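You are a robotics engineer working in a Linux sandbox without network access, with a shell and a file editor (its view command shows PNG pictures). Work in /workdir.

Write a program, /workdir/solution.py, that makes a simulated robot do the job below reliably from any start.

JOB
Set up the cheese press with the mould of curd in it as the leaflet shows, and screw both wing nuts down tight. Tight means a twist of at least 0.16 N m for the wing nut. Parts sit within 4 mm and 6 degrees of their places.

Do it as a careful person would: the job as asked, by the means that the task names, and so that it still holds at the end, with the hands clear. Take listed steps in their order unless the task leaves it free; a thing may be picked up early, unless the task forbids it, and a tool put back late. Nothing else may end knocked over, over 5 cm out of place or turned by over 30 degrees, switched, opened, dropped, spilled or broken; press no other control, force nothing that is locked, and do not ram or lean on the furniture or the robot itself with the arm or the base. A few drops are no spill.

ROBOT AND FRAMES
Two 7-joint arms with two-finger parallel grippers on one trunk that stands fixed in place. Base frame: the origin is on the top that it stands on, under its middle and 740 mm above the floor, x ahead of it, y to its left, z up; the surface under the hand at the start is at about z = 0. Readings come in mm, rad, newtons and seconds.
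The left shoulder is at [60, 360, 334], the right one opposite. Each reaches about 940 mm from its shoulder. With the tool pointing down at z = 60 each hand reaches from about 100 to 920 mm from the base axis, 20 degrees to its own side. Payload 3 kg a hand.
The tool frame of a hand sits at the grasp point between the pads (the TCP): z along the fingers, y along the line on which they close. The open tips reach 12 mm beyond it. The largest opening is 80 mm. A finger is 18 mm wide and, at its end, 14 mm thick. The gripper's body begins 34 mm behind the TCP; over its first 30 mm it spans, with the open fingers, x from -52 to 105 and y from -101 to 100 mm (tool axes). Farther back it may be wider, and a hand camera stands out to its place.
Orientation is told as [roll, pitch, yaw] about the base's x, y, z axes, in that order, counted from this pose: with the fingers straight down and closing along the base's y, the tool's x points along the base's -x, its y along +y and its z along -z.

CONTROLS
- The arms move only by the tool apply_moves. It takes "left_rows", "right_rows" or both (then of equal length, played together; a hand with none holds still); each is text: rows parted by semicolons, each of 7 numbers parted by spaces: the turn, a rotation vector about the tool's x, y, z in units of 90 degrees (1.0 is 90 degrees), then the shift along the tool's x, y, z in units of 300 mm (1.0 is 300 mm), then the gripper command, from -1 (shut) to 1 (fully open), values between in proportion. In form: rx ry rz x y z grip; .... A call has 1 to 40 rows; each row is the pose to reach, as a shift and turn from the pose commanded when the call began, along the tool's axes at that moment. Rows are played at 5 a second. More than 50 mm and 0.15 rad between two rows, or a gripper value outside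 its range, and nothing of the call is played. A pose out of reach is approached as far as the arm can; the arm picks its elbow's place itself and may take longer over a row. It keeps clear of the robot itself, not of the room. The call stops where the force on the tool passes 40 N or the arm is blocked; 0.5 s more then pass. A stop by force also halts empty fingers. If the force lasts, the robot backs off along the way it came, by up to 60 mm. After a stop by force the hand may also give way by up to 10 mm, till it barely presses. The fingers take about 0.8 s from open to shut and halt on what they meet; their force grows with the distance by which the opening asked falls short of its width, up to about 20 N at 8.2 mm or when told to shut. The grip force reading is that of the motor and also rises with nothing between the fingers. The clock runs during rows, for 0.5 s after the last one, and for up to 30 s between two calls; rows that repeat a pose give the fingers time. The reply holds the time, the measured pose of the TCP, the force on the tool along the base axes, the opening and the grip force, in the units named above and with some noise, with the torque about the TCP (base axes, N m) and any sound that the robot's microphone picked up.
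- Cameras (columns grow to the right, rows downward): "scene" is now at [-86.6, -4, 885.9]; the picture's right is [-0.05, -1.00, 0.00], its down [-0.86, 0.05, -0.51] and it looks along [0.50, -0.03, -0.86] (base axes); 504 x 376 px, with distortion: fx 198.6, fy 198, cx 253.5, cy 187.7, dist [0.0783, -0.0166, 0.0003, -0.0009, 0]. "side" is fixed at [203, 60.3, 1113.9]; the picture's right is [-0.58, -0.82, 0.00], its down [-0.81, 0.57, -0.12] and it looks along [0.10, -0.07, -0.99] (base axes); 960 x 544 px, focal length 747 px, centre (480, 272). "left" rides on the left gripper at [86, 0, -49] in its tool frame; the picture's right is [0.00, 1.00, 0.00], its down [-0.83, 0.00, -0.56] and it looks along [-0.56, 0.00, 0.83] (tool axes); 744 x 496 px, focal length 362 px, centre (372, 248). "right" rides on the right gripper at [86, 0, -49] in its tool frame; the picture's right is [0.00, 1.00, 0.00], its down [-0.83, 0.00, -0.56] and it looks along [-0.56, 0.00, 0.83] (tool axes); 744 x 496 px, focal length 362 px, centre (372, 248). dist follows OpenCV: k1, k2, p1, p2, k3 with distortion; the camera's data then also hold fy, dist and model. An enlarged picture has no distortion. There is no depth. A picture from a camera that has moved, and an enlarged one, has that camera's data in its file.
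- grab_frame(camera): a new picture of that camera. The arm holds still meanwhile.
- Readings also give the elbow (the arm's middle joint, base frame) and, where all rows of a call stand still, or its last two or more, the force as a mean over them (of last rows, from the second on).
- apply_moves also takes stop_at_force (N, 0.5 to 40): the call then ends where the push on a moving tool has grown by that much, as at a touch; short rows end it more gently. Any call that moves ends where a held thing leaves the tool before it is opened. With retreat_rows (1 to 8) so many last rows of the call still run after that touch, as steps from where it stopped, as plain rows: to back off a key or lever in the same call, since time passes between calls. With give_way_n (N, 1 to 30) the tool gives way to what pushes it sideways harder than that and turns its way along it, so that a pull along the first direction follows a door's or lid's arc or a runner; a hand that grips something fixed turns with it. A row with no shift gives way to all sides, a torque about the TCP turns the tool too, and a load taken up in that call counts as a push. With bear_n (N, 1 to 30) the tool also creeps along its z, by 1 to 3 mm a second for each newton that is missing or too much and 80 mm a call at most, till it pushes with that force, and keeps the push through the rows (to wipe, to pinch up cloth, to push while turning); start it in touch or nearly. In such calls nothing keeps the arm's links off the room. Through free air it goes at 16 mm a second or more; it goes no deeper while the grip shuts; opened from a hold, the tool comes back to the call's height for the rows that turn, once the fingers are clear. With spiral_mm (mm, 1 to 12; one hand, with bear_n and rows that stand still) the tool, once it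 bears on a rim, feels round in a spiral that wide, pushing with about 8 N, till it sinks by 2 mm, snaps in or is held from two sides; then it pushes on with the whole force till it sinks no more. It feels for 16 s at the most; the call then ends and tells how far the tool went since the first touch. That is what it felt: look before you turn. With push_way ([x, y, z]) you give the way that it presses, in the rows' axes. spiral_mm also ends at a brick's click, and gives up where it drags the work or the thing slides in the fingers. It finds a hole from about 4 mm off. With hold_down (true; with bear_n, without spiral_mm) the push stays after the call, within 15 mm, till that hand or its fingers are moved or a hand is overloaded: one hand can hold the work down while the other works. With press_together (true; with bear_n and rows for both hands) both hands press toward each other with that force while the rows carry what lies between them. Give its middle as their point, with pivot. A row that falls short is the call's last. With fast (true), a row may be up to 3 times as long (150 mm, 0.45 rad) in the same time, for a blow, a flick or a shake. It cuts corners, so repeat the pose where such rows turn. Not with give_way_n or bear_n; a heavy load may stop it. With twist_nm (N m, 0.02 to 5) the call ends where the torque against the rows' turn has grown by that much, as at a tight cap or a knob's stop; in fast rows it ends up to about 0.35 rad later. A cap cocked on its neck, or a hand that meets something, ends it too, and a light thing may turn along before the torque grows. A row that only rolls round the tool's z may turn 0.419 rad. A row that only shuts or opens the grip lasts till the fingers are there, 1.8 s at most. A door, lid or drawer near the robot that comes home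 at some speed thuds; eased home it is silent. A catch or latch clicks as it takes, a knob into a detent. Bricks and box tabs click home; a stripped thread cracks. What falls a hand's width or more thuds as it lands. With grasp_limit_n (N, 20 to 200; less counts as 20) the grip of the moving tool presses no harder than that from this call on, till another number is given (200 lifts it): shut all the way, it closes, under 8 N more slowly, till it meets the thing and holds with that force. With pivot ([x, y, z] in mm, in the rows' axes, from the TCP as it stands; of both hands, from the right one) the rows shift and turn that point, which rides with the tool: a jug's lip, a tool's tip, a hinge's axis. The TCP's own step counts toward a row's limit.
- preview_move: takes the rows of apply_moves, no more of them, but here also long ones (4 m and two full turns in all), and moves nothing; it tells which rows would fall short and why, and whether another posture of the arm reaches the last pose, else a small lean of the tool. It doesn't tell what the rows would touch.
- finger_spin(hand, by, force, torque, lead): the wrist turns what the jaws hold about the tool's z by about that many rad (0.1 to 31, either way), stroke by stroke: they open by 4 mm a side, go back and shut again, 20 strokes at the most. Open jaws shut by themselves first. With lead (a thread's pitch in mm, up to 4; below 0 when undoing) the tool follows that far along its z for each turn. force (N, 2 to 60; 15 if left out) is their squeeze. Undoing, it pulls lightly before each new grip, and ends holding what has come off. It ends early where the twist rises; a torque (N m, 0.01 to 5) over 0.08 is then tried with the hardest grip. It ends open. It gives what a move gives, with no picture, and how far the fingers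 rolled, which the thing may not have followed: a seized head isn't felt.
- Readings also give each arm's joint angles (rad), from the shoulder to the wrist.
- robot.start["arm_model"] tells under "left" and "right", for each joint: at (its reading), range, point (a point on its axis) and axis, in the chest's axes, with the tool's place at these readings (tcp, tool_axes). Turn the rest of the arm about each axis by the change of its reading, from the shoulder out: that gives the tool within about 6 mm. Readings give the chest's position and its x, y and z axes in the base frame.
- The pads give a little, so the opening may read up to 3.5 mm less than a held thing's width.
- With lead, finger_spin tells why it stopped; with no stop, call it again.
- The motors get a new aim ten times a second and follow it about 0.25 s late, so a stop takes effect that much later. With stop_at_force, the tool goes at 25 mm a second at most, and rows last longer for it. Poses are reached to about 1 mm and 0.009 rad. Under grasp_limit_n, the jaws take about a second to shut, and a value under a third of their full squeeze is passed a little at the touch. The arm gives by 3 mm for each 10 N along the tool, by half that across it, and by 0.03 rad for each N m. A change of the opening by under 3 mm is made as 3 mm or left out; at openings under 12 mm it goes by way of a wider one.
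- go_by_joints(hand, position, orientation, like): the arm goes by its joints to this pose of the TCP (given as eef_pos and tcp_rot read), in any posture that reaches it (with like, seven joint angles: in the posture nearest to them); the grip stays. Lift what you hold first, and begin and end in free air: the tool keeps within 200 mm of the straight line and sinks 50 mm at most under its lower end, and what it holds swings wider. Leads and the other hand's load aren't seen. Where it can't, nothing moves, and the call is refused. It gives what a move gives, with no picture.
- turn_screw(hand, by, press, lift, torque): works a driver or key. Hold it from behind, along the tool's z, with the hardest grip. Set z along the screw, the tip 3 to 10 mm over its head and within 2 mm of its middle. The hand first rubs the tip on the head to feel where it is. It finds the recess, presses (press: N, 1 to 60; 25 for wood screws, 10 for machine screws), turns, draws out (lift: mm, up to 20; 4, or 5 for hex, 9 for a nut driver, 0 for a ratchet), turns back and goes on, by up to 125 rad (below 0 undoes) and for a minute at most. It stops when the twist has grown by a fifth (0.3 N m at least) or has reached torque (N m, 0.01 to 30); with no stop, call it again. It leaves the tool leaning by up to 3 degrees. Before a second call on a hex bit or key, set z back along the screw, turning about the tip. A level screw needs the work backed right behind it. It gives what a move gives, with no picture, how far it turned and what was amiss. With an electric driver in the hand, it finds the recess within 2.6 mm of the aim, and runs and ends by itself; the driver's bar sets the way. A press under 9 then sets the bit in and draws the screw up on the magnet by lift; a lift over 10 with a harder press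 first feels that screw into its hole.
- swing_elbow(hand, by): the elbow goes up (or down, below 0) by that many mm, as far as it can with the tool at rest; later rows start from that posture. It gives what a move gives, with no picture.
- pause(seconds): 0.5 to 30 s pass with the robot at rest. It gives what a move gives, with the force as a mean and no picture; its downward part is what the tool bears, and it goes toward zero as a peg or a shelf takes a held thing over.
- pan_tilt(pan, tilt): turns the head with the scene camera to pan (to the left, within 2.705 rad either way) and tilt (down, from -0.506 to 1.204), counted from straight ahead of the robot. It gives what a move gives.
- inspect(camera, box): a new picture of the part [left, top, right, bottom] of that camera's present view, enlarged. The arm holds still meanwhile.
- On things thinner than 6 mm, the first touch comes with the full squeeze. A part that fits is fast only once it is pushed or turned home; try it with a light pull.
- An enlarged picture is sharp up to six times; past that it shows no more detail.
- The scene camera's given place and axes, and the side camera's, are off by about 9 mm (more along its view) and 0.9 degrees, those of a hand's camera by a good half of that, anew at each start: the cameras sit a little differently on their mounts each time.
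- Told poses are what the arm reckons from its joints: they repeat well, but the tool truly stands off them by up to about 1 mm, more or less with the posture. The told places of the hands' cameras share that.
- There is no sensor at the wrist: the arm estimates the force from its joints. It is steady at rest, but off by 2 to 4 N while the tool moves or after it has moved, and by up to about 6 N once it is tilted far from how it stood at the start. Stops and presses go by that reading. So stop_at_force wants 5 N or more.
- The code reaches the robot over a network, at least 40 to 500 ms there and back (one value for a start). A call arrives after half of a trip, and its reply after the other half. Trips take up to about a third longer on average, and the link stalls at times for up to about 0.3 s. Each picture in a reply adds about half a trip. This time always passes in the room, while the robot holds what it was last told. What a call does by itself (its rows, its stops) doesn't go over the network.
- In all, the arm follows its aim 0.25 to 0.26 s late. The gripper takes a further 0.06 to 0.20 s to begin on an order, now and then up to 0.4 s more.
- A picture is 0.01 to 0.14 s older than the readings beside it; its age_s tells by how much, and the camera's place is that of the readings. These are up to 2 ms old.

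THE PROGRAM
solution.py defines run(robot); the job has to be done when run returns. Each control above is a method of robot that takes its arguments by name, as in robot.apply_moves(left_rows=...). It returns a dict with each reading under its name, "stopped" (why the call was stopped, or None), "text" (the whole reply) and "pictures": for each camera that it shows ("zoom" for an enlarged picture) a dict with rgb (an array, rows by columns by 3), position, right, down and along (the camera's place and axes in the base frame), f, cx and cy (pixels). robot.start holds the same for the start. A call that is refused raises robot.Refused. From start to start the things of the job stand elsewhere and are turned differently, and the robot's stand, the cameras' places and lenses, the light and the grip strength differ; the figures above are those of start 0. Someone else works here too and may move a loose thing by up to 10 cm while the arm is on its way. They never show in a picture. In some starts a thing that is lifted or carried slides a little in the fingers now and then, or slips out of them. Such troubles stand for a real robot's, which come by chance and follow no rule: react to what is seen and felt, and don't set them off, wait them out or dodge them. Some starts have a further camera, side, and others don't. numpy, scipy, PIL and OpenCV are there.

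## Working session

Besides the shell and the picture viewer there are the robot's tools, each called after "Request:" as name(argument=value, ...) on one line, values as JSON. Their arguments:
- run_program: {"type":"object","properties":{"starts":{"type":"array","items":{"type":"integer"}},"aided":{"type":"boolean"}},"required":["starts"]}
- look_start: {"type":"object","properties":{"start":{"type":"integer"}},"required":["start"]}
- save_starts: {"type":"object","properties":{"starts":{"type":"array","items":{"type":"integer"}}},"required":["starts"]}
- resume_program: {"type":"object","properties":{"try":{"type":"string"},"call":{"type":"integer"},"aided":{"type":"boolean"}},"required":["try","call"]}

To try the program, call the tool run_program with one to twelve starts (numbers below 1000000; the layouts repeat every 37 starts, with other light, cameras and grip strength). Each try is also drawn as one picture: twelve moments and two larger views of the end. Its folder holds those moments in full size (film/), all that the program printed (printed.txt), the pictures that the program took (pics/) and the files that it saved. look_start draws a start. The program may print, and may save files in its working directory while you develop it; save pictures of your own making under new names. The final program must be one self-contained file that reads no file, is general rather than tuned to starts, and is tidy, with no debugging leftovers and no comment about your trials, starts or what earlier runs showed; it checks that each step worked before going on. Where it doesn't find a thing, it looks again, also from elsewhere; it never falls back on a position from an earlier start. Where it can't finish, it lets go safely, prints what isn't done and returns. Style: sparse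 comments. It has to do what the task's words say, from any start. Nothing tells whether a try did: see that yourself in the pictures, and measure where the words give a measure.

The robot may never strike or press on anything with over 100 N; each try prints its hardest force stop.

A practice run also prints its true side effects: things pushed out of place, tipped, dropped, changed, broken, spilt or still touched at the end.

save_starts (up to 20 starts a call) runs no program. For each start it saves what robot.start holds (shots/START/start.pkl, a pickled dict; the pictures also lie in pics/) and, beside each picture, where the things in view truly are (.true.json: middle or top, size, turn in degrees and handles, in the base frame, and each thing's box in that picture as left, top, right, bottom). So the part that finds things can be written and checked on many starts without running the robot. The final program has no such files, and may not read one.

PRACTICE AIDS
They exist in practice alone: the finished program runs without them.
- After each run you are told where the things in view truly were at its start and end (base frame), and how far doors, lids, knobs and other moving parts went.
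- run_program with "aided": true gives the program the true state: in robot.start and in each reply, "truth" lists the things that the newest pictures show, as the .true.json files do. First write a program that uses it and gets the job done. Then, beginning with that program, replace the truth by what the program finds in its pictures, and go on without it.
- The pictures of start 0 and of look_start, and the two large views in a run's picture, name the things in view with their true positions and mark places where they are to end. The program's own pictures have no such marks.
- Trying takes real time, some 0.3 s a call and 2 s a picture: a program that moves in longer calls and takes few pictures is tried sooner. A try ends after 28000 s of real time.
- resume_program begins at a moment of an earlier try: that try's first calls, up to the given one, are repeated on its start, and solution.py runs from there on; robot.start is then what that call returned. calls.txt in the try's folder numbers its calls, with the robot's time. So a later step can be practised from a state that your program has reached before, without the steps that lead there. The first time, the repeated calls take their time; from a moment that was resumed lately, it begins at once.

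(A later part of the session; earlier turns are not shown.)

Request:
run_program(starts=[854557,785770,215222,369753,288157,616832,383302,851275])

```text
start 854557: the program ran to its end; ended at 2111 s after 1201 calls; force stops 0; side effects: none; picture: runs/062_start854557/film.png
truly, at the start (base frame, mm): cheese press frame middle [307.0, 1.0, 135.0], turned -11.0 degrees; whey dish middle [305.0, 325.0, 24.0], turned -90.0 degrees; drain plate middle [462.0, 325.0, 23.0], turned -90.0 degrees; mould of curd middle [527.0, -247.0, 55.0], turned 80.0 degrees; round follower middle [180.0, -175.0, 20.0], turned -178.0 degrees; pusher block middle [471.0, -418.0, 20.0], turned 3.0 degrees; wooden press bar middle [380.0, 208.0, 31.0], turned 0.0 degrees; metal top bar middle [380.0, -128.0, 26.0], turned 0.0 degrees; thick washer middle [260.0, -320.0, 24.0], turned -90.0 degrees; thick washer middle [366.0, -320.0, 24.0], turned -90.0 degrees; pressure spring middle [177.0, 228.0, 16.0], turned 88.0 degrees; thick washer middle [313.0, -320.0, 24.0], turned -90.0 degrees; thick washer middle [419.0, -320.0, 24.0], turned -90.0 degrees; pressure spring middle [376.0, 456.0, 28.0], turned -72.0 degrees; wing nut middle [420.0, 427.0, 24.0], turned -90.0 degrees; wing nut middle [498.0, 460.0, 22.0], turned -145.0 degrees
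truly, at the end (base frame, mm): cheese press frame middle [307.0, 1.0, 135.0], turned -12.0 degrees; whey dish middle [307.0, 0.0, 55.0], turned -86.0 degrees; drain plate middle [307.0, 1.0, 59.0], turned 140.0 degrees; mould of curd middle [306.0, 1.0, 98.0], turned 45.0 degrees; round follower middle [306.0, 1.0, 125.0], turned 142.0 degrees; pusher block middle [307.0, 1.0, 148.0], turned 0.0 degrees; wooden press bar middle [306.0, 1.0, 185.0], turned -12.0 degrees; metal top bar middle [307.0, 2.0, 237.0], turned -12.0 degrees; thick washer middle [400.0, -19.0, 244.0], turned -178.0 degrees; thick washer middle [400.0, -18.0, 197.0], turned -101.0 degrees; pressure spring middle [399.0, -18.0, 217.0], turned 66.0 degrees; thick washer middle [214.0, 20.0, 244.0], turned -40.0 degrees; thick washer middle [213.0, 20.0, 197.0], turned -103.0 degrees; pressure spring middle [213.0, 20.0, 217.0], turned -88.0 degrees; wing nut middle [214.0, 20.0, 261.0], turned -57.0 degrees; wing nut middle [400.0, -18.0, 262.0], turned -72.0 degrees
The press is set up and tight.

start 785770: the program ran to its end; ended at 1800 s after 1084 calls; force stops 0; side effects: none; picture: runs/062_start785770/film.png
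truly, at the start (base frame, mm): cheese press frame middle [318.0, 53.0, 135.0], turned 1.0 degrees; whey dish middle [305.0, 325.0, 24.0], turned -90.0 degrees; drain plate middle [462.0, 325.0, 23.0], turned -90.0 degrees; mould of curd middle [472.0, -225.0, 55.0], turned -90.0 degrees; round follower middle [187.0, -173.0, 20.0], turned -143.0 degrees; pusher block middle [313.0, -232.0, 40.0], turned 168.0 degrees; wooden press bar middle [380.0, 208.0, 31.0], turned 0.0 degrees; metal top bar middle [380.0, -128.0, 26.0], turned 0.0 degrees; thick washer middle [260.0, -320.0, 24.0], turned -90.0 degrees; thick washer middle [366.0, -320.0, 24.0], turned -90.0 degrees; pressure spring middle [197.0, 439.0, 10.0], turned -94.0 degrees; thick washer middle [313.0, -320.0, 24.0], turned -90.0 degrees; thick washer middle [419.0, -320.0, 24.0], turned -90.0 degrees; pressure spring middle [325.0, 430.0, 28.0], turned -90.0 degrees; wing nut middle [401.0, 458.0, 22.0], turned -88.0 degrees; wing nut middle [490.0, 427.0, 24.0], turned -90.0 degrees
truly, at the end (base frame, mm): cheese press frame middle [317.0, 53.0, 135.0], turned 1.0 degrees; whey dish middle [318.0, 52.0, 55.0], turned -75.0 degrees; drain plate middle [318.0, 53.0, 59.0], turned -135.0 degrees; mould of curd middle [318.0, 53.0, 98.0], turned -89.0 degrees; round follower middle [317.0, 54.0, 125.0], turned -172.0 degrees; pusher block middle [318.0, 53.0, 148.0], turned 146.0 degrees; wooden press bar middle [317.0, 54.0, 185.0], turned 0.0 degrees; metal top bar middle [318.0, 54.0, 237.0], turned 1.0 degrees; thick washer middle [222.0, 53.0, 244.0], turned -86.0 degrees; thick washer middle [412.0, 55.0, 244.0], turned -134.0 degrees; pressure spring middle [223.0, 53.0, 217.0], turned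 -168.0 degrees; thick washer middle [412.0, 55.0, 197.0], turned -135.0 degrees; thick washer middle [223.0, 53.0, 197.0], turned -126.0 degrees; pressure spring middle [412.0, 55.0, 217.0], turned -71.0 degrees; wing nut middle [222.0, 53.0, 262.0], turned -134.0 degrees; wing nut middle [412.0, 54.0, 262.0], turned -60.0 degrees
The press is set up and tight.

start 215222: the program ran to its end; ended at 1635 s after 1123 calls; force stops 0; side effects: none; picture: runs/062_start215222/film.png
truly, at the start (base frame, mm): cheese press frame middle [318.0, -60.0, 135.0], turned -90.0 degrees; whey dish middle [305.0, 225.0, 24.0], turned -90.0 degrees; drain plate middle [462.0, 225.0, 23.0], turned -90.0 degrees; mould of curd middle [472.0, -325.0, 55.0], turned -90.0 degrees; round follower middle [302.0, -330.0, 26.0], turned -116.0 degrees; pusher block middle [384.0, -479.0, 40.0], turned 135.0 degrees; wooden press bar middle [380.0, 108.0, 31.0], turned 0.0 degrees; metal top bar middle [380.0, -228.0, 26.0], turned 0.0 degrees; thick washer middle [260.0, -420.0, 24.0], turned -90.0 degrees; thick washer middle [366.0, -420.0, 24.0], turned -90.0 degrees; pressure spring middle [172.0, 332.0, 16.0], turned 148.0 degrees; thick washer middle [313.0, -420.0, 24.0], turned -90.0 degrees; thick washer middle [419.0, -420.0, 24.0], turned -90.0 degrees; pressure spring middle [306.0, 339.0, 28.0], turned 125.0 degrees; wing nut middle [398.0, 371.0, 11.0], turned -90.0 degrees; wing nut middle [511.0, 355.0, 22.0], turned -57.0 degrees
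truly, at the end (base frame, mm): cheese press frame middle [318.0, -60.0, 135.0], turned -90.0 degrees; whey dish middle [318.0, -60.0, 55.0], turned -105.0 degrees; drain plate middle [317.0, -60.0, 59.0], turned 179.0 degrees; mould of curd middle [317.0, -60.0, 98.0], turned -120.0 degrees; round follower middle [317.0, -60.0, 125.0], turned -49.0 degrees; pusher block middle [318.0, -60.0, 148.0], turned 176.0 degrees; wooden press bar middle [317.0, -60.0, 185.0], turned -90.0 degrees; metal top bar middle [318.0, -60.0, 237.0], turned 90.0 degrees; thick washer middle [317.0, -155.0, 244.0], turned -120.0 degrees; thick washer middle [317.0, -155.0, 197.0], turned -79.0 degrees; pressure spring middle [317.0, -154.0, 217.0], turned 121.0 degrees; thick washer middle [318.0, 36.0, 244.0], turned 135.0 degrees; thick washer middle [318.0, 35.0, 197.0], turned -89.0 degrees; pressure spring middle [318.0, 35.0, 217.0], turned -125.0 degrees; wing nut middle [317.0, -155.0, 262.0], turned 105.0 degrees; wing nut middle [318.0, 35.0, 262.0], turned -75.0 degrees
The press is set up and tight.

start 369753: the program ran to its end; ended at 1465 s after 1053 calls; force stops 0; side effects: none; picture: runs/062_start369753/film.png
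truly, at the start (base frame, mm): cheese press frame middle [268.0, -110.0, 135.0], turned -90.0 degrees; whey dish middle [255.0, 175.0, 24.0], turned -90.0 degrees; drain plate middle [412.0, 175.0, 23.0], turned -90.0 degrees; mould of curd middle [464.0, -374.0, 55.0], turned 151.0 degrees; round follower middle [113.0, -479.0, 14.0], turned -167.0 degrees; pusher block middle [318.0, -519.0, 40.0], turned -177.0 degrees; wooden press bar middle [330.0, 58.0, 31.0], turned 0.0 degrees; metal top bar middle [330.0, -278.0, 26.0], turned 0.0 degrees; thick washer middle [210.0, -470.0, 24.0], turned -90.0 degrees; thick washer middle [316.0, -470.0, 24.0], turned -90.0 degrees; pressure spring middle [146.0, 198.0, 16.0], turned 79.0 degrees; thick washer middle [263.0, -470.0, 24.0], turned -90.0 degrees; thick washer middle [369.0, -470.0, 24.0], turned -90.0 degrees; pressure spring middle [275.0, 280.0, 28.0], turned -90.0 degrees; wing nut middle [370.0, 277.0, 24.0], turned -90.0 degrees; wing nut middle [440.0, 277.0, 24.0], turned -90.0 degrees
truly, at the end (base frame, mm): cheese press frame middle [268.0, -110.0, 135.0], turned -90.0 degrees; whey dish middle [269.0, -110.0, 55.0], turned -45.0 degrees; drain plate middle [268.0, -110.0, 59.0], turned -45.0 degrees; mould of curd middle [267.0, -109.0, 98.0], turned 150.0 degrees; round follower middle [268.0, -110.0, 125.0], turned -133.0 degrees; pusher block middle [268.0, -111.0, 148.0], turned -106.0 degrees; wooden press bar middle [268.0, -109.0, 185.0], turned -90.0 degrees; metal top bar middle [268.0, -110.0, 237.0], turned 90.0 degrees; thick washer middle [267.0, -205.0, 244.0], turned -103.0 degrees; thick washer middle [268.0, -205.0, 197.0], turned -80.0 degrees; pressure spring middle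 [268.0, -204.0, 217.0], turned 105.0 degrees; thick washer middle [269.0, -15.0, 244.0], turned 89.0 degrees; thick washer middle [268.0, -15.0, 197.0], turned -105.0 degrees; pressure spring middle [268.0, -15.0, 217.0], turned 128.0 degrees; wing nut middle [268.0, -15.0, 262.0], turned 135.0 degrees; wing nut middle [268.0, -205.0, 262.0], turned -90.0 degrees
The press is set up and tight.

start 288157: the program ran to its end; ended at 2051 s after 1239 calls; force stops 0; side effects: none; picture: runs/062_start288157/film.png
truly, at the start (base frame, mm): cheese press frame middle [318.0, 53.0, 135.0], turned 1.0 degrees; whey dish middle [305.0, 325.0, 24.0], turned -90.0 degrees; drain plate middle [462.0, 325.0, 23.0], turned -90.0 degrees; mould of curd middle [472.0, -225.0, 55.0], turned -90.0 degrees; round follower middle [187.0, -173.0, 20.0], turned -143.0 degrees; pusher block middle [313.0, -232.0, 40.0], turned 168.0 degrees; wooden press bar middle [380.0, 208.0, 31.0], turned 0.0 degrees; metal top bar middle [380.0, -128.0, 26.0], turned 0.0 degrees; thick washer middle [260.0, -320.0, 24.0], turned -90.0 degrees; thick washer middle [366.0, -320.0, 24.0], turned -90.0 degrees; pressure spring middle [197.0, 439.0, 10.0], turned -94.0 degrees; thick washer middle [313.0, -320.0, 24.0], turned -90.0 degrees; thick washer middle [419.0, -320.0, 24.0], turned -90.0 degrees; pressure spring middle [325.0, 430.0, 28.0], turned -90.0 degrees; wing nut middle [401.0, 458.0, 22.0], turned -88.0 degrees; wing nut middle [490.0, 427.0, 24.0], turned -90.0 degrees
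truly, at the end (base frame, mm): cheese press frame middle [318.0, 53.0, 135.0], turned 1.0 degrees; whey dish middle [318.0, 53.0, 55.0], turned -89.0 degrees; drain plate middle [319.0, 53.0, 59.0], turned -134.0 degrees; mould of curd middle [319.0, 53.0, 98.0], turned -29.0 degrees; round follower middle [318.0, 53.0, 125.0], turned -172.0 degrees; pusher block middle [318.0, 53.0, 148.0], turned -153.0 degrees; wooden press bar middle [318.0, 53.0, 185.0], turned 1.0 degrees; metal top bar middle [318.0, 53.0, 237.0], turned 1.0 degrees; thick washer middle [223.0, 52.0, 244.0], turned -87.0 degrees; thick washer middle [413.0, 54.0, 244.0], turned -148.0 degrees; pressure spring middle [224.0, 52.0, 217.0], turned -169.0 degrees; thick washer middle [413.0, 54.0, 197.0], turned -135.0 degrees; thick washer middle [223.0, 52.0, 197.0], turned -120.0 degrees; pressure spring middle [413.0, 54.0, 217.0], turned -36.0 degrees; wing nut middle [223.0, 52.0, 262.0], turned 45.0 degrees; wing nut middle [413.0, 54.0, 262.0], turned -59.0 degrees
The press is set up and tight.

start 616832: the program ran to its end; ended at 1712 s after 1187 calls; force stops 0; side effects: none; picture: runs/062_start616832/film.png
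truly, at the start (base frame, mm): cheese press frame middle [307.0, 1.0, 135.0], turned -11.0 degrees; whey dish middle [305.0, 325.0, 24.0], turned -90.0 degrees; drain plate middle [462.0, 325.0, 23.0], turned -90.0 degrees; mould of curd middle [527.0, -247.0, 55.0], turned 80.0 degrees; round follower middle [180.0, -175.0, 20.0], turned -178.0 degrees; pusher block middle [471.0, -418.0, 20.0], turned 3.0 degrees; wooden press bar middle [380.0, 208.0, 31.0], turned 0.0 degrees; metal top bar middle [380.0, -128.0, 26.0], turned 0.0 degrees; thick washer middle [260.0, -320.0, 24.0], turned -90.0 degrees; thick washer middle [366.0, -320.0, 24.0], turned -90.0 degrees; pressure spring middle [177.0, 228.0, 16.0], turned 88.0 degrees; thick washer middle [313.0, -320.0, 24.0], turned -90.0 degrees; thick washer middle [419.0, -320.0, 24.0], turned -90.0 degrees; pressure spring middle [376.0, 456.0, 28.0], turned -72.0 degrees; wing nut middle [420.0, 427.0, 24.0], turned -90.0 degrees; wing nut middle [498.0, 460.0, 22.0], turned -145.0 degrees
truly, at the end (base frame, mm): cheese press frame middle [307.0, 1.0, 135.0], turned -12.0 degrees; whey dish middle [306.0, 1.0, 55.0], turned -87.0 degrees; drain plate middle [307.0, 1.0, 59.0], turned 124.0 degrees; mould of curd middle [306.0, 2.0, 98.0], turned 38.0 degrees; round follower middle [306.0, 1.0, 125.0], turned 142.0 degrees; pusher block middle [306.0, 1.0, 148.0], turned 0.0 degrees; wooden press bar middle [306.0, 1.0, 185.0], turned -12.0 degrees; metal top bar middle [306.0, 0.0, 237.0], turned -12.0 degrees; thick washer middle [400.0, -19.0, 244.0], turned -156.0 degrees; thick washer middle [399.0, -18.0, 197.0], turned -102.0 degrees; pressure spring middle [399.0, -18.0, 217.0], turned 77.0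 degrees; thick washer middle [214.0, 20.0, 244.0], turned -41.0 degrees; thick washer middle [214.0, 20.0, 197.0], turned -114.0 degrees; pressure spring middle [213.0, 21.0, 217.0], turned -77.0 degrees; wing nut middle [214.0, 20.0, 261.0], turned -57.0 degrees; wing nut middle [400.0, -18.0, 262.0], turned 154.0 degrees
The press is set up and tight.

start 383302: the program ran to its end; ended at 2185 s after 1267 calls; force stops 0; side effects: none; picture: runs/062_start383302/film.png
truly, at the start (base frame, mm): cheese press frame middle [303.0, -19.0, 133.0], turned 9.0 degrees; whey dish middle [305.0, 225.0, 24.0], turned -90.0 degrees; drain plate middle [462.0, 225.0, 23.0], turned -90.0 degrees; mould of curd middle [526.0, -370.0, 55.0], turned -112.0 degrees; round follower middle [285.0, -320.0, 26.0], turned -90.0 degrees; pusher block middle [435.0, -519.0, 20.0], turned -3.0 degrees; wooden press bar middle [380.0, 108.0, 31.0], turned 0.0 degrees; metal top bar middle [380.0, -228.0, 26.0], turned 0.0 degrees; thick washer middle [260.0, -420.0, 24.0], turned -90.0 degrees; thick washer middle [366.0, -420.0, 24.0], turned -90.0 degrees; pressure spring middle [182.0, 327.0, 16.0], turned -9.0 degrees; thick washer middle [313.0, -420.0, 24.0], turned -90.0 degrees; thick washer middle [419.0, -420.0, 24.0], turned -90.0 degrees; pressure spring middle [325.0, 330.0, 28.0], turned -90.0 degrees; wing nut middle [420.0, 327.0, 24.0], turned -90.0 degrees; wing nut middle [490.0, 356.0, 22.0], turned 127.0 degrees
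truly, at the end (base frame, mm): cheese press frame middle [301.0, -19.0, 133.0], turned 8.0 degrees; whey dish middle [302.0, -19.0, 53.0], turned -114.0 degrees; drain plate middle [300.0, -19.0, 57.0], turned -154.0 degrees; mould of curd middle [298.0, -19.0, 97.0], turned -27.0 degrees; round follower middle [298.0, -18.0, 123.0], turned 173.0 degrees; pusher block middle [298.0, -17.0, 147.0], turned -25.0 degrees; wooden press bar middle [300.0, -19.0, 183.0], turned 8.0 degrees; metal top bar middle [299.0, -19.0, 235.0], turned 9.0 degrees; thick washer middle [205.0, -33.0, 241.0], turned -75.0 degrees; thick washer middle [206.0, -33.0, 194.0], turned -67.0 degrees; thick washer middle [393.0, -6.0, 244.0], turned 164.0 degrees; thick washer middle [393.0, -5.0, 197.0], turned -96.0 degrees; pressure spring middle [393.0, -4.0, 217.0], turned -83.0 degrees; wing nut middle [393.0, -5.0, 262.0], turned 114.0 degrees; wing nut middle [205.0, -33.0, 258.0], turned -36.0 degrees
The press is set up and tight.

start 851275: the program ran to its end; ended at 1938 s after 1302 calls; force stops 0; side effects: none; picture: runs/062_start851275/film.png
truly, at the start (base frame, mm): cheese press frame middle [318.0, 40.0, 135.0], turned -90.0 degrees; whey dish middle [305.0, 325.0, 24.0], turned -90.0 degrees; drain plate middle [462.0, 325.0, 23.0], turned -90.0 degrees; mould of curd middle [472.0, -225.0, 55.0], turned -90.0 degrees; round follower middle [212.0, -218.0, 23.0], turned -76.0 degrees; pusher block middle [312.0, -413.0, 20.0], turned 1.0 degrees; wooden press bar middle [380.0, 208.0, 31.0], turned 0.0 degrees; metal top bar middle [380.0, -128.0, 26.0], turned 0.0 degrees; thick washer middle [260.0, -320.0, 24.0], turned -90.0 degrees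; thick washer middle [366.0, -320.0, 24.0], turned -90.0 degrees; pressure spring middle [177.0, 415.0, 16.0], turned 126.0 degrees; thick washer middle [313.0, -320.0, 24.0], turned -90.0 degrees; thick washer middle [419.0, -320.0, 24.0], turned -90.0 degrees; pressure spring middle [325.0, 430.0, 28.0], turned -90.0 degrees; wing nut middle [409.0, 470.0, 11.0], turned -54.0 degrees; wing nut middle [485.0, 449.0, 22.0], turned 95.0 degrees
truly, at the end (base frame, mm): cheese press frame middle [318.0, 40.0, 135.0], turned -90.0 degrees; whey dish middle [318.0, 40.0, 55.0], turned 120.0 degrees; drain plate middle [318.0, 40.0, 59.0], turned -105.0 degrees; mould of curd middle [317.0, 41.0, 98.0], turned -90.0 degrees; round follower middle [318.0, 42.0, 125.0], turned -134.0 degrees; pusher block middle [318.0, 42.0, 148.0], turned -169.0 degrees; wooden press bar middle [318.0, 41.0, 185.0], turned -90.0 degrees; metal top bar middle [318.0, 40.0, 237.0], turned 90.0 degrees; thick washer middle [318.0, 135.0, 244.0], turned -135.0 degrees; thick washer middle [318.0, 135.0, 197.0], turned 137.0 degrees; pressure spring middle [318.0, -55.0, 217.0], turned 108.0 degrees; thick washer middle [318.0, -55.0, 197.0], turned -100.0 degrees; thick washer middle [481.0, -240.0, 23.0], turned -135.0 degrees; pressure spring middle [317.0, 135.0, 217.0], turned -71.0 degrees; wing nut middle [409.0, 470.0, 11.0], turned -55.0 degrees; wing nut middle [485.0, 446.0, 21.0], turned 95.0 degrees
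Stopped: no arm can take the washer where it lies.
Not done: put in the washer, put in the wing nut, put in the wing nut, tighten a wing nut, tighten a wing nut, check both wing nuts again.
```

View /workdir/runs/062_start851275/film.png

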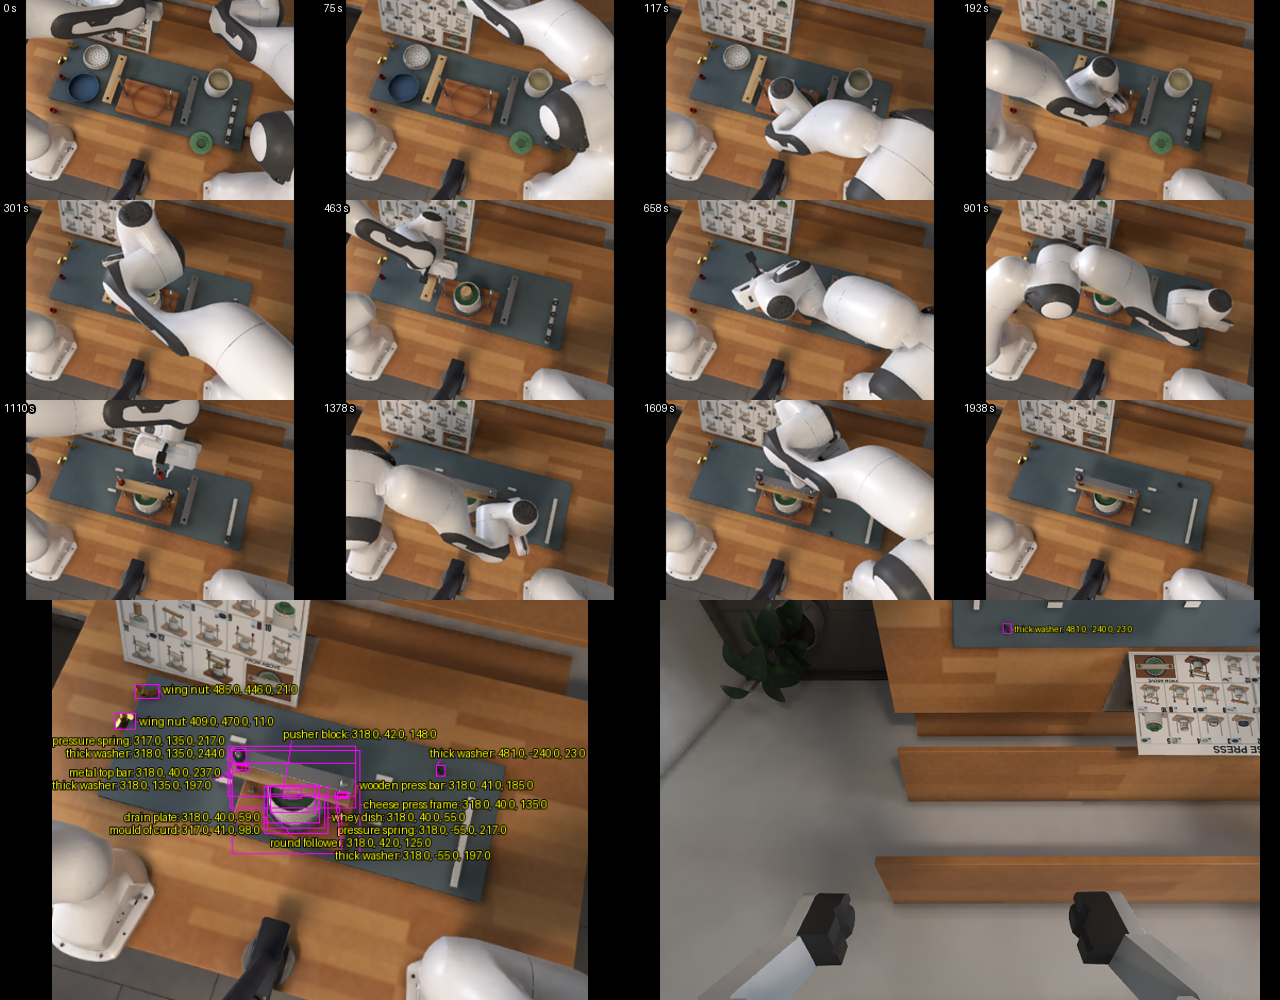

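```bash
cd /workdir
grep -vE ' (apply_moves|inspect|grab_frame|go_by_joints)$' runs/062_start851275/calls.txt | cut -c1-200 | tail -30; ls runs/062_start851275/pics | wc -l; ls runs/062_start851275/pics | tail -5; ls runs/062_start383302/film
```

```text
806
994_zoom.png
995_left.json
995_left.png
999_left.json
999_left.png
00_0s.png
01_75s.png
02_132s.png
03_219s.png
04_348s.png
05_542s.png
06_753s.png
07_981s.png
08_1210s.png
09_1503s.png
10_1852s.png
11_2185s.png
```

```bash
cd /workdir && cat ms.py | head -30; python3 - <<'E'
import re,os
c=[l.split() for l in open('runs/062_start851275/calls.txt')]
pics=sorted((int(f.split('_')[0]),f) for f in os.listdir('runs/062_start851275/pics') if f.endswith('png'))
t={int(x[0]):float(x[1]) for x in c}
print([(n,round(t.get(n,0)),f.split('_')[1][0]) for n,f in pics if t.get(n,0)>1300])
print(len(c))
E
```

```text
import sys,numpy as np,cv2
# ms.py RUN n n n ... : montage of overlays -> v/m.png
run=sys.argv[1]; ims=[]
for a in sys.argv[2:]:
    import glob
    f=f'runs/{run}/s{int(a):03d}.jpg' if a.isdigit() else glob.glob(f'runs/{run}/pics/{int(a[1:]):03d}_*.png')[0]
    im=cv2.imread(f); ims.append(cv2.resize(im,(558,372),interpolation=cv2.INTER_AREA))
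c=3 if len(ims)!=4 and len(ims)>2 else 2
while len(ims)%c: ims.append(np.zeros_like(ims[0]))
cv2.imwrite('v/m.png',np.vstack([np.hstack(ims[i:i+c]) for i in range(0,len(ims),c)]))
[(882, 1308, 'z'), (887, 1316, 'l'), (889, 1316, 'z'), (891, 1318, 'z'), (892, 1318, 'z'), (895, 1324, 'z'), (898, 1328, 'z'), (902, 1333, 'z'), (904, 1336, 'z'), (907, 1338, 'l'), (910, 1343, 'l'), (913, 1347, 'l'), (915, 1349, 'l'), (918, 1353, 'l'), (924, 1370, 'r'), (927, 1375, 'r'), (930, 1379, 'r'), (933, 1381, 'r'), (936, 1383, 'r'), (945, 1394, 'z'), (946, 1396, 'l'), (948, 1398, 'z'), (949, 1400, 'l'), (954, 1406, 'l'), (957, 1409, 'l'), (960, 1412, 'l'), (962, 1416, 'l'), (964, 1419, 'l'), (969, 1436, 'r'), (972, 1442, 'r'), (975, 1445, 'r'), (977, 1447, 'r'), (979, 1447, 'r'), (988, 1460, 'z'), (989, 1462, 'l'), (991, 1464, 'z'), (992, 1466, 'l'), (994, 1468, 'z'), (995, 1469, 'l'), (999, 1475, 'l'), (1002, 1479, 'l'), (1005, 1482, 'l'), (1008, 1486, 'l'), (1010, 1488, 'l'), (1015, 1504, 'r'), (1018, 1510, 'r'), (1021, 1513, 'r'), (1023, 1515, 'r'), (1025, 1518, 'r'), (1033, 1528, 'z'), (1034, 1530, 'l'), (1036, 1532, 'z'), (1037, 1532, 'l'), (1044, 1543, 'l'), (1047, 1547, 'l'), (1050, 1549, 'l'), (1052, 1551, 'l'), (1055, 1565, 'l'), (1060, 1574, 'r'), (1063, 1576, 'r'), (1066, 1580, 'r'), (1069, 1585, 'r'), (1072, 1589, 'r'), (1080, 1599, 'z'), (1081, 1599, 'l'), (1086, 1607, 'l'), (1089, 1611, 'l'), (1093, 1618, 'l'), (1095, 1620, 'l'), (1097, 1632, 'l'), (1102, 1642, 'r'), (1105, 1644, 'r'), (1108, 1646, 'r'), (1110, 1648, 'r'), (1112, 1650, 'r'), (1120, 1661, 'z'), (1121, 1664, 'l'), (1123, 1668, 'z'), (1124, 1670, 'l'), (1130, 1673, 'l'), (1133, 1678, 'l'), (1136, 1680, 'l'), (1139, 1683, 'l'), (1141, 1684, 'l'), (1146, 1690, 'r'), (1150, 1695, 'r'), (1153, 1702, 'r'), (1155,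 1704, 'r'), (1157, 1709, 'r'), (1165, 1722, 'z'), (1166, 1724, 'l'), (1168, 1729, 'z'), (1169, 1730, 'l'), (1171, 1732, 'z'), (1172, 1734, 'l'), (1175, 1738, 'z'), (1181, 1746, 'z'), (1186, 1754, 'l'), (1188, 1755, 'z'), (1190, 1759, 'z'), (1191, 1759, 'z'), (1195, 1765, 'z'), (1200, 1770, 'l'), (1202, 1780, 'z'), (1204, 1782, 'z'), (1205, 1783, 'z'), (1208, 1789, 'z'), (1226, 1810, 'z'), (1227, 1811, 'r'), (1233, 1819, 'l'), (1236, 1821, 'l'), (1239, 1840, 'l'), (1241, 1841, 'l'), (1244, 1845, 'l'), (1250, 1853, 'r'), (1253, 1856, 'r'), (1256, 1862, 'r'), (1259, 1866, 'r'), (1262, 1870, 'r'), (1266, 1874, 'z'), (1267, 1874, 'r'), (1273, 1893, 'l'), (1276, 1898, 'l'), (1279, 1902, 'l'), (1281, 1903, 'l'), (1283, 1905, 'l'), (1289, 1914, 'r'), (1292, 1918, 'r'), (1295, 1922, 'r'), (1297, 1924, 'r'), (1299, 1927, 'r')]
1302
```

```bash
cd /workdir && python3 ms.py 062_start851275 p875 p882 p887 p889 p892 p895 p945 p946 p948 2>&1 | tail -1; python3 - <<'E'
import os
c=[l.split() for l in open('/workdir/runs/062_start851275/calls.txt')]
pics=sorted((int(f.split('_')[0]),f) for f in os.listdir('/workdir/runs/062_start851275/pics') if f.endswith('png'))
t={int(x[0]):float(x[1]) for x in c}
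print([(n,round(t.get(n,0)),f.split('_')[1][0]) for n,f in pics if 1230<t.get(n,0)<=1310])
E
```

```text
[(824, 1231, 'r'), (830, 1239, 'r'), (837, 1244, 'r'), (839, 1246, 'z'), (841, 1250, 'z'), (843, 1251, 'z'), (845, 1254, 'z'), (846, 1254, 'r'), (849, 1258, 'r'), (852, 1261, 'r'), (858, 1269, 'r'), (860, 1270, 'r'), (868, 1281, 'z'), (870, 1285, 'z'), (872, 1287, 'z'), (875, 1290, 'z'), (882, 1308, 'z')]
```

View /workdir/v/m.png

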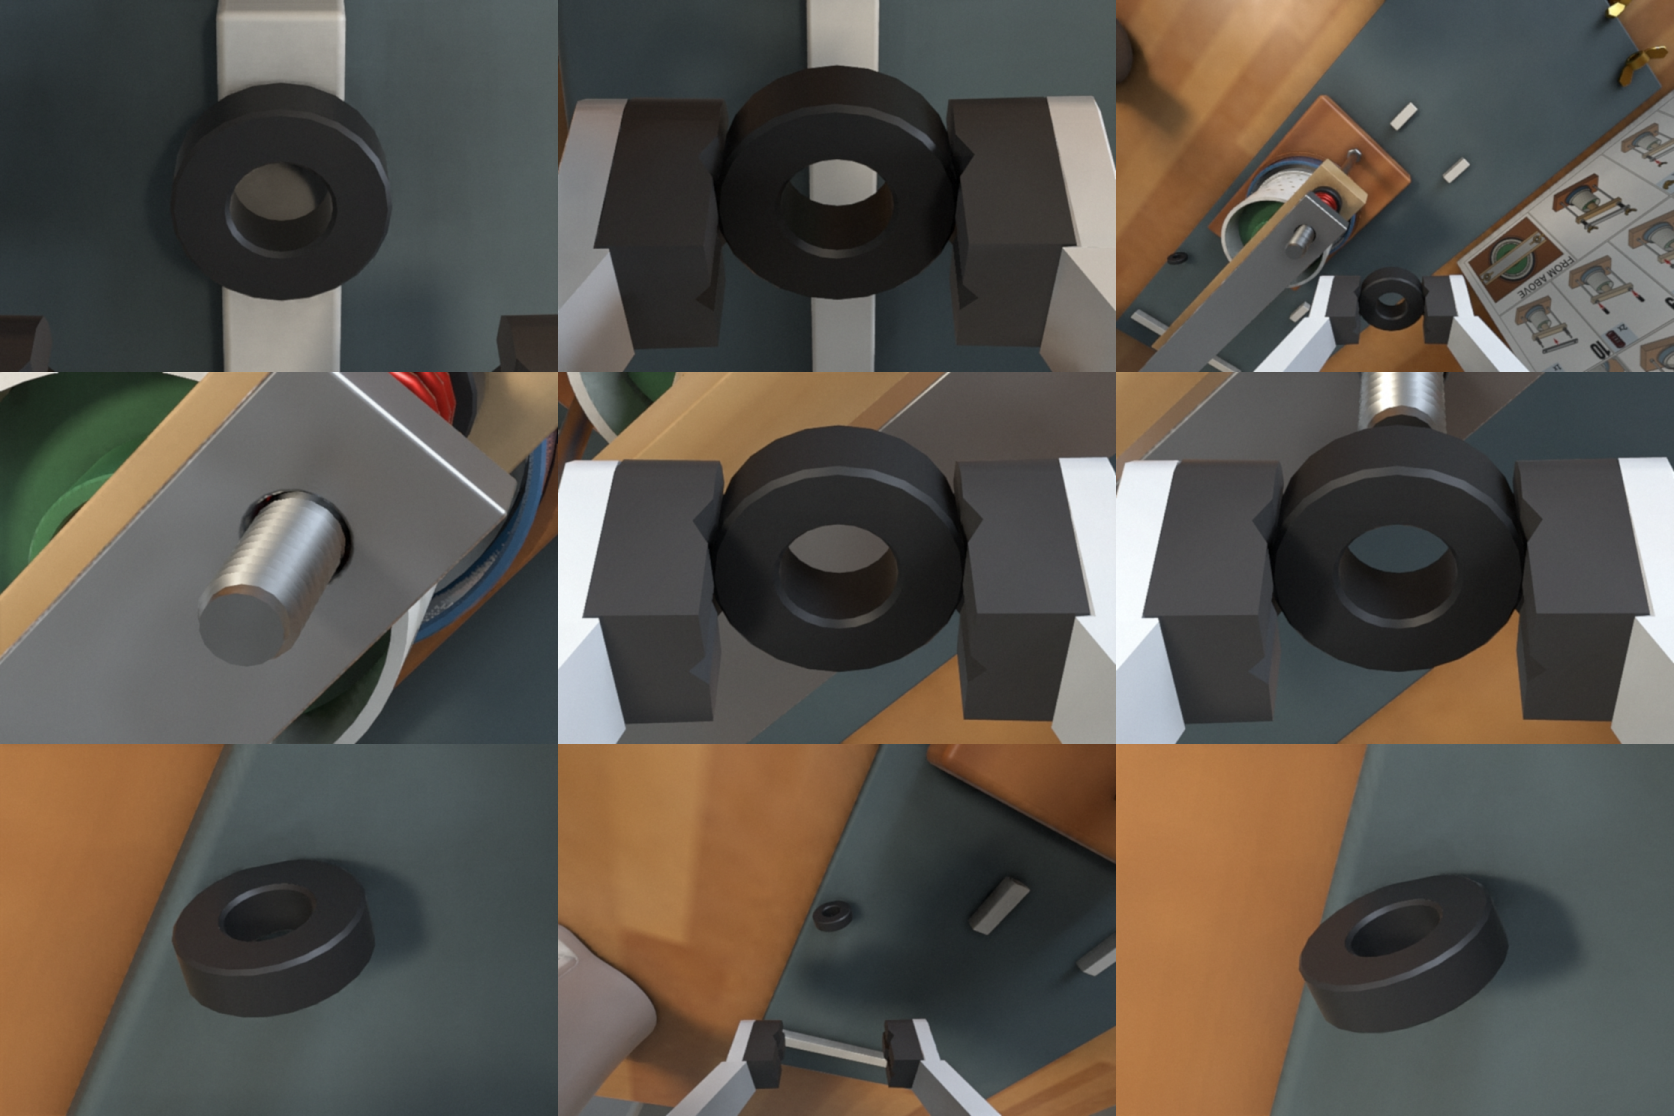

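```bash
cd /workdir && python3 ms.py 062_start851275 p1165 p1171 p1175 p1181 p1186 p1191 p1195 p1205 p1208 p1226 p1227 p1266; python3 - <<'E'
import os
c=[l.split() for l in open('/workdir/runs/062_start851275/calls.txt')]
pics=sorted((int(f.split('_')[0]),f) for f in os.listdir('/workdir/runs/062_start851275/pics') if f.endswith('png'))
t={int(x[0]):float(x[1]) for x in c}
print(' '.join(f"{n}{f.split('_')[1][0]}@{round(t.get(n,0))}" for n,f in pics if 560<t.get(n,0)<=1235))
E
sed -n '/^def set_down/,$p' src/d_vision.py
```

```text
333l@560 339l@568 341z@570 349z@580 351z@583 353z@586 356z@590 362z@598 368r@626 370z@627 372z@629 378l@638 381l@642 384l@647 386l@648 389l@651 396r@658 399r@663 402r@668 405r@679 408r@681 412z@684 414z@686 416z@688 419z@693 425z@702 428r@703 430z@706 432z@708 433z@709 436z@712 440z@716 446z@720 448z@723 450z@724 451r@725 453z@727 454r@728 456z@731 457r@731 460z@734 461r@734 468z@742 471r@744 473z@746 475z@748 476z@750 479z@752 482z@754 486z@758 490z@762 494z@766 498z@770 503z@775 507z@778 511z@783 515z@786 519z@789 523z@793 527z@797 531z@802 535z@807 539z@815 543z@818 548z@826 552z@830 556z@835 559z@838 562r@842 564z@846 566z@847 567z@849 570z@853 573z@855 577z@878 582z@884 584z@886 588r@893 590z@896 592z@898 597l@905 600l@906 603l@909 605l@912 607l@914 613r@923 616r@925 619r@934 622r@939 624r@941 631z@953 633z@955 635z@956 638z@958 645z@966 648l@972 650z@977 652z@979 653z@979 656z@985 659z@990 664z@998 666z@1000 669z@1005 671z@1009 673z@1012 676z@1016 683z@1026 685l@1029 687z@1031 689z@1033 690z@1035 693z@1039 696z@1043 702z@1051 704z@1053 707z@1057 709z@1059 711z@1061 714z@1076 728r@1098 730z@1100 732z@1103 738l@1111 741l@1114 744l@1118 747l@1122 749l@1125 755r@1134 759r@1140 762r@1145 764r@1146 766r@1148 773z@1158 775z@1162 777z@1164 780z@1168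 786z@1173 791l@1178 793z@1182 795z@1184 796z@1188 799z@1191 802z@1196 808z@1206 810z@1211 817r@1220 819r@1224 821z@1227 824r@1231
def set_down(part, R, places, mat):
    """Poses at which the part, turned by R, rests with its middle over the places."""
    T = np.tile(np.eye(4), (len(places), 1, 1))
    T[:, :3, :3] = R
    T[:, :2, 3] = places[:, :2] - (T[:, :3, :3] @ part.middle)[:, :2]
    corners = spread(T, part.corners)
    T[:, 2, 3] = (ground(mat, corners) - corners[..., 2]).max(1) + part.low[2] * abs(T[:, 2, 2])
    return T


def attitudes(part):
    """The ways in which a part may lie, close enough together to search by."""
    count = int(2 * PI * part.reach / (3 + part.reach / 30)) // 2 * 2
    found = []
    for rest in part.rests:
        upright = rest[2, 2] > 0.99
        steps = 1 if upright and part.round else count // 2 if upright or part.round else count
        found += [turn(EZ * 2 * PI * k / count) @ rest for k in range(steps)]
    return np.array(found)


def likely_places(part, views, mat, bounds, obstacles, count):
    """Where the colours, seen from above, best match the part's footprint: pairs of place and attitude."""
    cell = np.clip(part.reach / 14, 2, 8)
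    border = part.reach + 2 * cell
    grid = np.stack(np.meshgrid(*[np.arange(a - border, b + border, cell) for a, b in bounds.T], [0],
                                indexing="ij"), -1)[:, :, 0]
    grid[..., 2] = ground(mat, grid) + part.level
    match = share(part.colour, grid, views).astype(np.float32)
    half, turned = int(border / cell), attitudes(part)
    score, best = np.zeros(match.shape), np.zeros(match.shape, int)
    for k, R in enumerate(turned):
        inside = np.zeros((2 * half + 1,) * 2, np.uint8)
        for solid in part.solids:
            outline = ((solid.corners() - part.middle) @ R.T)[:, 1::-1] / cell + half
            cv2.fillConvexPoly(inside, cv2.convexHull(np.rint(outline * 16).astype(np.int32)), 1, shift=4)
        around = cv2.dilate(inside, np.ones((7, 7), np.uint8)) - cv2.dilate(inside, np.ones((3, 3), np.uint8))
        new = cv2.filter2D(match, -1, inside / inside.sum() - 0.8 * around / around.sum())
        best[new > score] = k
        score = np.maximum(score, new)
    found = []
    score[((grid[..., :2] < bounds[0]) | (grid[..., :2] > bounds[1])).any(-1)] = 0
    while len(found) < count and score.max() > max([0.04] + [0.3 * f[0] for f in found]):
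        peak = np.unravel_index(np.argmax(score), score.shape)
        if clearance(obstacles, grid[peak][None], 0) > 4:
            found.append((score[peak], grid[peak], turned[best[peak]]))
        score[norm(grid[..., :2] - grid[peak][:2]) < min(part.reach, 60)] = 0
    return [f[1:] for f in found]


def resting_poses(part, R, place, mat):
    """The level pose at a place and, over the mat's edge, the lowest leaning one."""
    level = set_down(part, R, place[None], mat)[0]
    if part.tilt < 0.1:
        return [moved(level, EZ * height) for height in {0, part.raised}]
    leans = [mat.T[:3, axis] * angle for axis in (0, 1) for angle in np.linspace(-0.3, 0.3, 21)]
    leaning = set_down(part, turn(leans) @ R, np.tile(place, (len(leans), 1)), mat)
    lowest = leaning[np.argmin(spread(leaning, part.middle[None])[:, 0, 2] - 12 * norm(np.array(leans)))]
    return [level, lowest] if lowest[2, 2] < 0.999 else [level]


def likely_poses(part, place, views, mat):
    """Poses near a place at which the part's body falls on its colour in all pictures."""
    rng, turned = np.random.default_rng(2), attitudes(part)
    T = set_down(part, turned, np.tile(place, (len(turned), 1)), mat)
    for scatter, keep in ((4, 24), (3, 16), (2, 12), (1.2, 12), (0.7, 12)):
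        step = rng.normal(size=(len(T), 60, 6)) * scatter * np.repeat([1, 0.8 / part.reach], 3)
        step[:, 0] = 0
        R = turn(step[..., 3:].reshape(-1, 3)) @ np.repeat(T[:, :3, :3], 60, 0)
        places = spread(T, part.middle[None]) + step[..., :3]
        tried = set_down(part, R, places.reshape(-1, 3), mat).reshape(len(T), 60, 4, 4)
        score = np.array([share(part.colour, spread(some, part.body), views).mean(-1) for some in tried])
        order = np.argsort(-score.max(1))[:keep]
        T = tried[order, score.argmax(1)[order]]
    found = []
    for candidate in T:
        if all(part.apart(candidate, other) > 6 for other in found):
            found.append(candidate)
    return found[:3]


def trust(thing, views, least=0.15):
    """How well a fit's edges and colour agree with the pictures. In shadow the colour tells little."""
    colour = share(thing.model.colour, apply(thing.T, thing.model.body)[None], views).mean()
    return thing.support * np.sqrt(max(colour, least))


def levelled(part, T, mat, eye):
    """The pose at which a part stands or lies level; on the ground if that is known, along the line of sight."""
    z = T[:3, 2]
    T = nudge(part, T, np.r_[0, 0, 0, rotvec(swing(z, unit(z * (EZ if abs(z[2]) > 0.7 else EX + EY))))])
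    if mat is None or part.raised:
        return T
    sight = apply(T, part.middle) - eye
    drop = (set_down(part, T[:3, :3], (eye + sight)[None], mat)[0] - T)[2, 3]
    return moved(T, sight * drop / min(sight[2], -30))


def refit(thing, views, others, shift=2.5, tilt=0.06, mat=None, finest=0.15):
    """Fits a part afresh, as standing or lying level where the pictures allow that."""
    part = thing.model
    spins, roll = (4, 0.3) if part is SPRING else (1, tilt)

    def best_fit(guesses, shift, tilts):
        fits = [fit(part, T, views, shift, (*tilts, roll), others, finest, about=level_axes(T)) for T in guesses]
        return max(fits, key=lambda option: trust(option, views))

    guesses = [thing.T @ spin(EZ, k * PI / 2) for k in range(spins)]
    free = best_fit(guesses, shift, (tilt, tilt))
    pairs = [(T, levelled(part, T, mat, views[-1].eye)) for T in guesses + [free.T]]
    guesses = [level for T, level in pairs if gap(T, level)[1] < (0.45 if mat else 0.015 + 0.8 / part.reach)]
    if not guesses:
        return free
    yaw, rise = tilt if abs(guesses[0][2, 2]) < 0.7 else 1e-4, shift if mat is None or part.raised else 0.3
    level = best_fit(guesses, (shift, shift, rise), (yaw, 1e-4))
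    # A coil looks much the same one turn higher up, but it can't float.
    floats = part is SPRING and mat and 2.5 < free.middle[2] - level.middle[2] < 8
    return level if trust(level, views) > (0.7 if floats else 0.9) * trust(free, views) else free


def find(part, views, mat, count=1, near=None, others=(), avoid=(), doubt=0):
    """Up to so many parts of a kind that lie loose on the table, or near a place on it; the surest first."""
    found, bounds = [], table_top(mat)
    if near is not None:
        bounds = np.clip(near[:2] + [[-150], [150]], *bounds)
    for place, R in likely_places(part, views, mat, bounds, [*others, *avoid], count + 3):
        if len(part.rests) > 1:
            guesses = likely_poses(part, place, views, mat)
        else:
            guesses = resting_poses(part, R, place, mat)
        shift = 2 + part.reach / 25 + doubt
        tilt = np.minimum((0.1, 0.1, 0.1), (part.tilt, part.tilt, shift / part.reach))
        fits = [fit(part, T, views, shift, tilt, others, finest=0.3 + doubt / 4) for T in guesses]
        best = max(fits, key=lambda thing: trust(thing, views, 0))
        if len(part.rests) > 1:
            found.append(refit(best, views, others, shift / 2, 0.08, mat, 0.3))
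        else:
            found.append(fit(part, best.T, views, shift / 2, tilt / 2, others, finest=0.3 + doubt / 4))
    kept = []
    for thing in sorted(found, key=lambda thing: -trust(thing, views, 0)):
        sunk = clearance(others, apply(thing.T, part.body)[:, None], 0) < 0
        new = all(norm(thing.middle - other.middle) > 15 for other in kept)
        if new and trust(thing, views, 0) > 0.15 and sunk.mean() < 0.2:
            kept.append(thing)
    return kept[:count]
```

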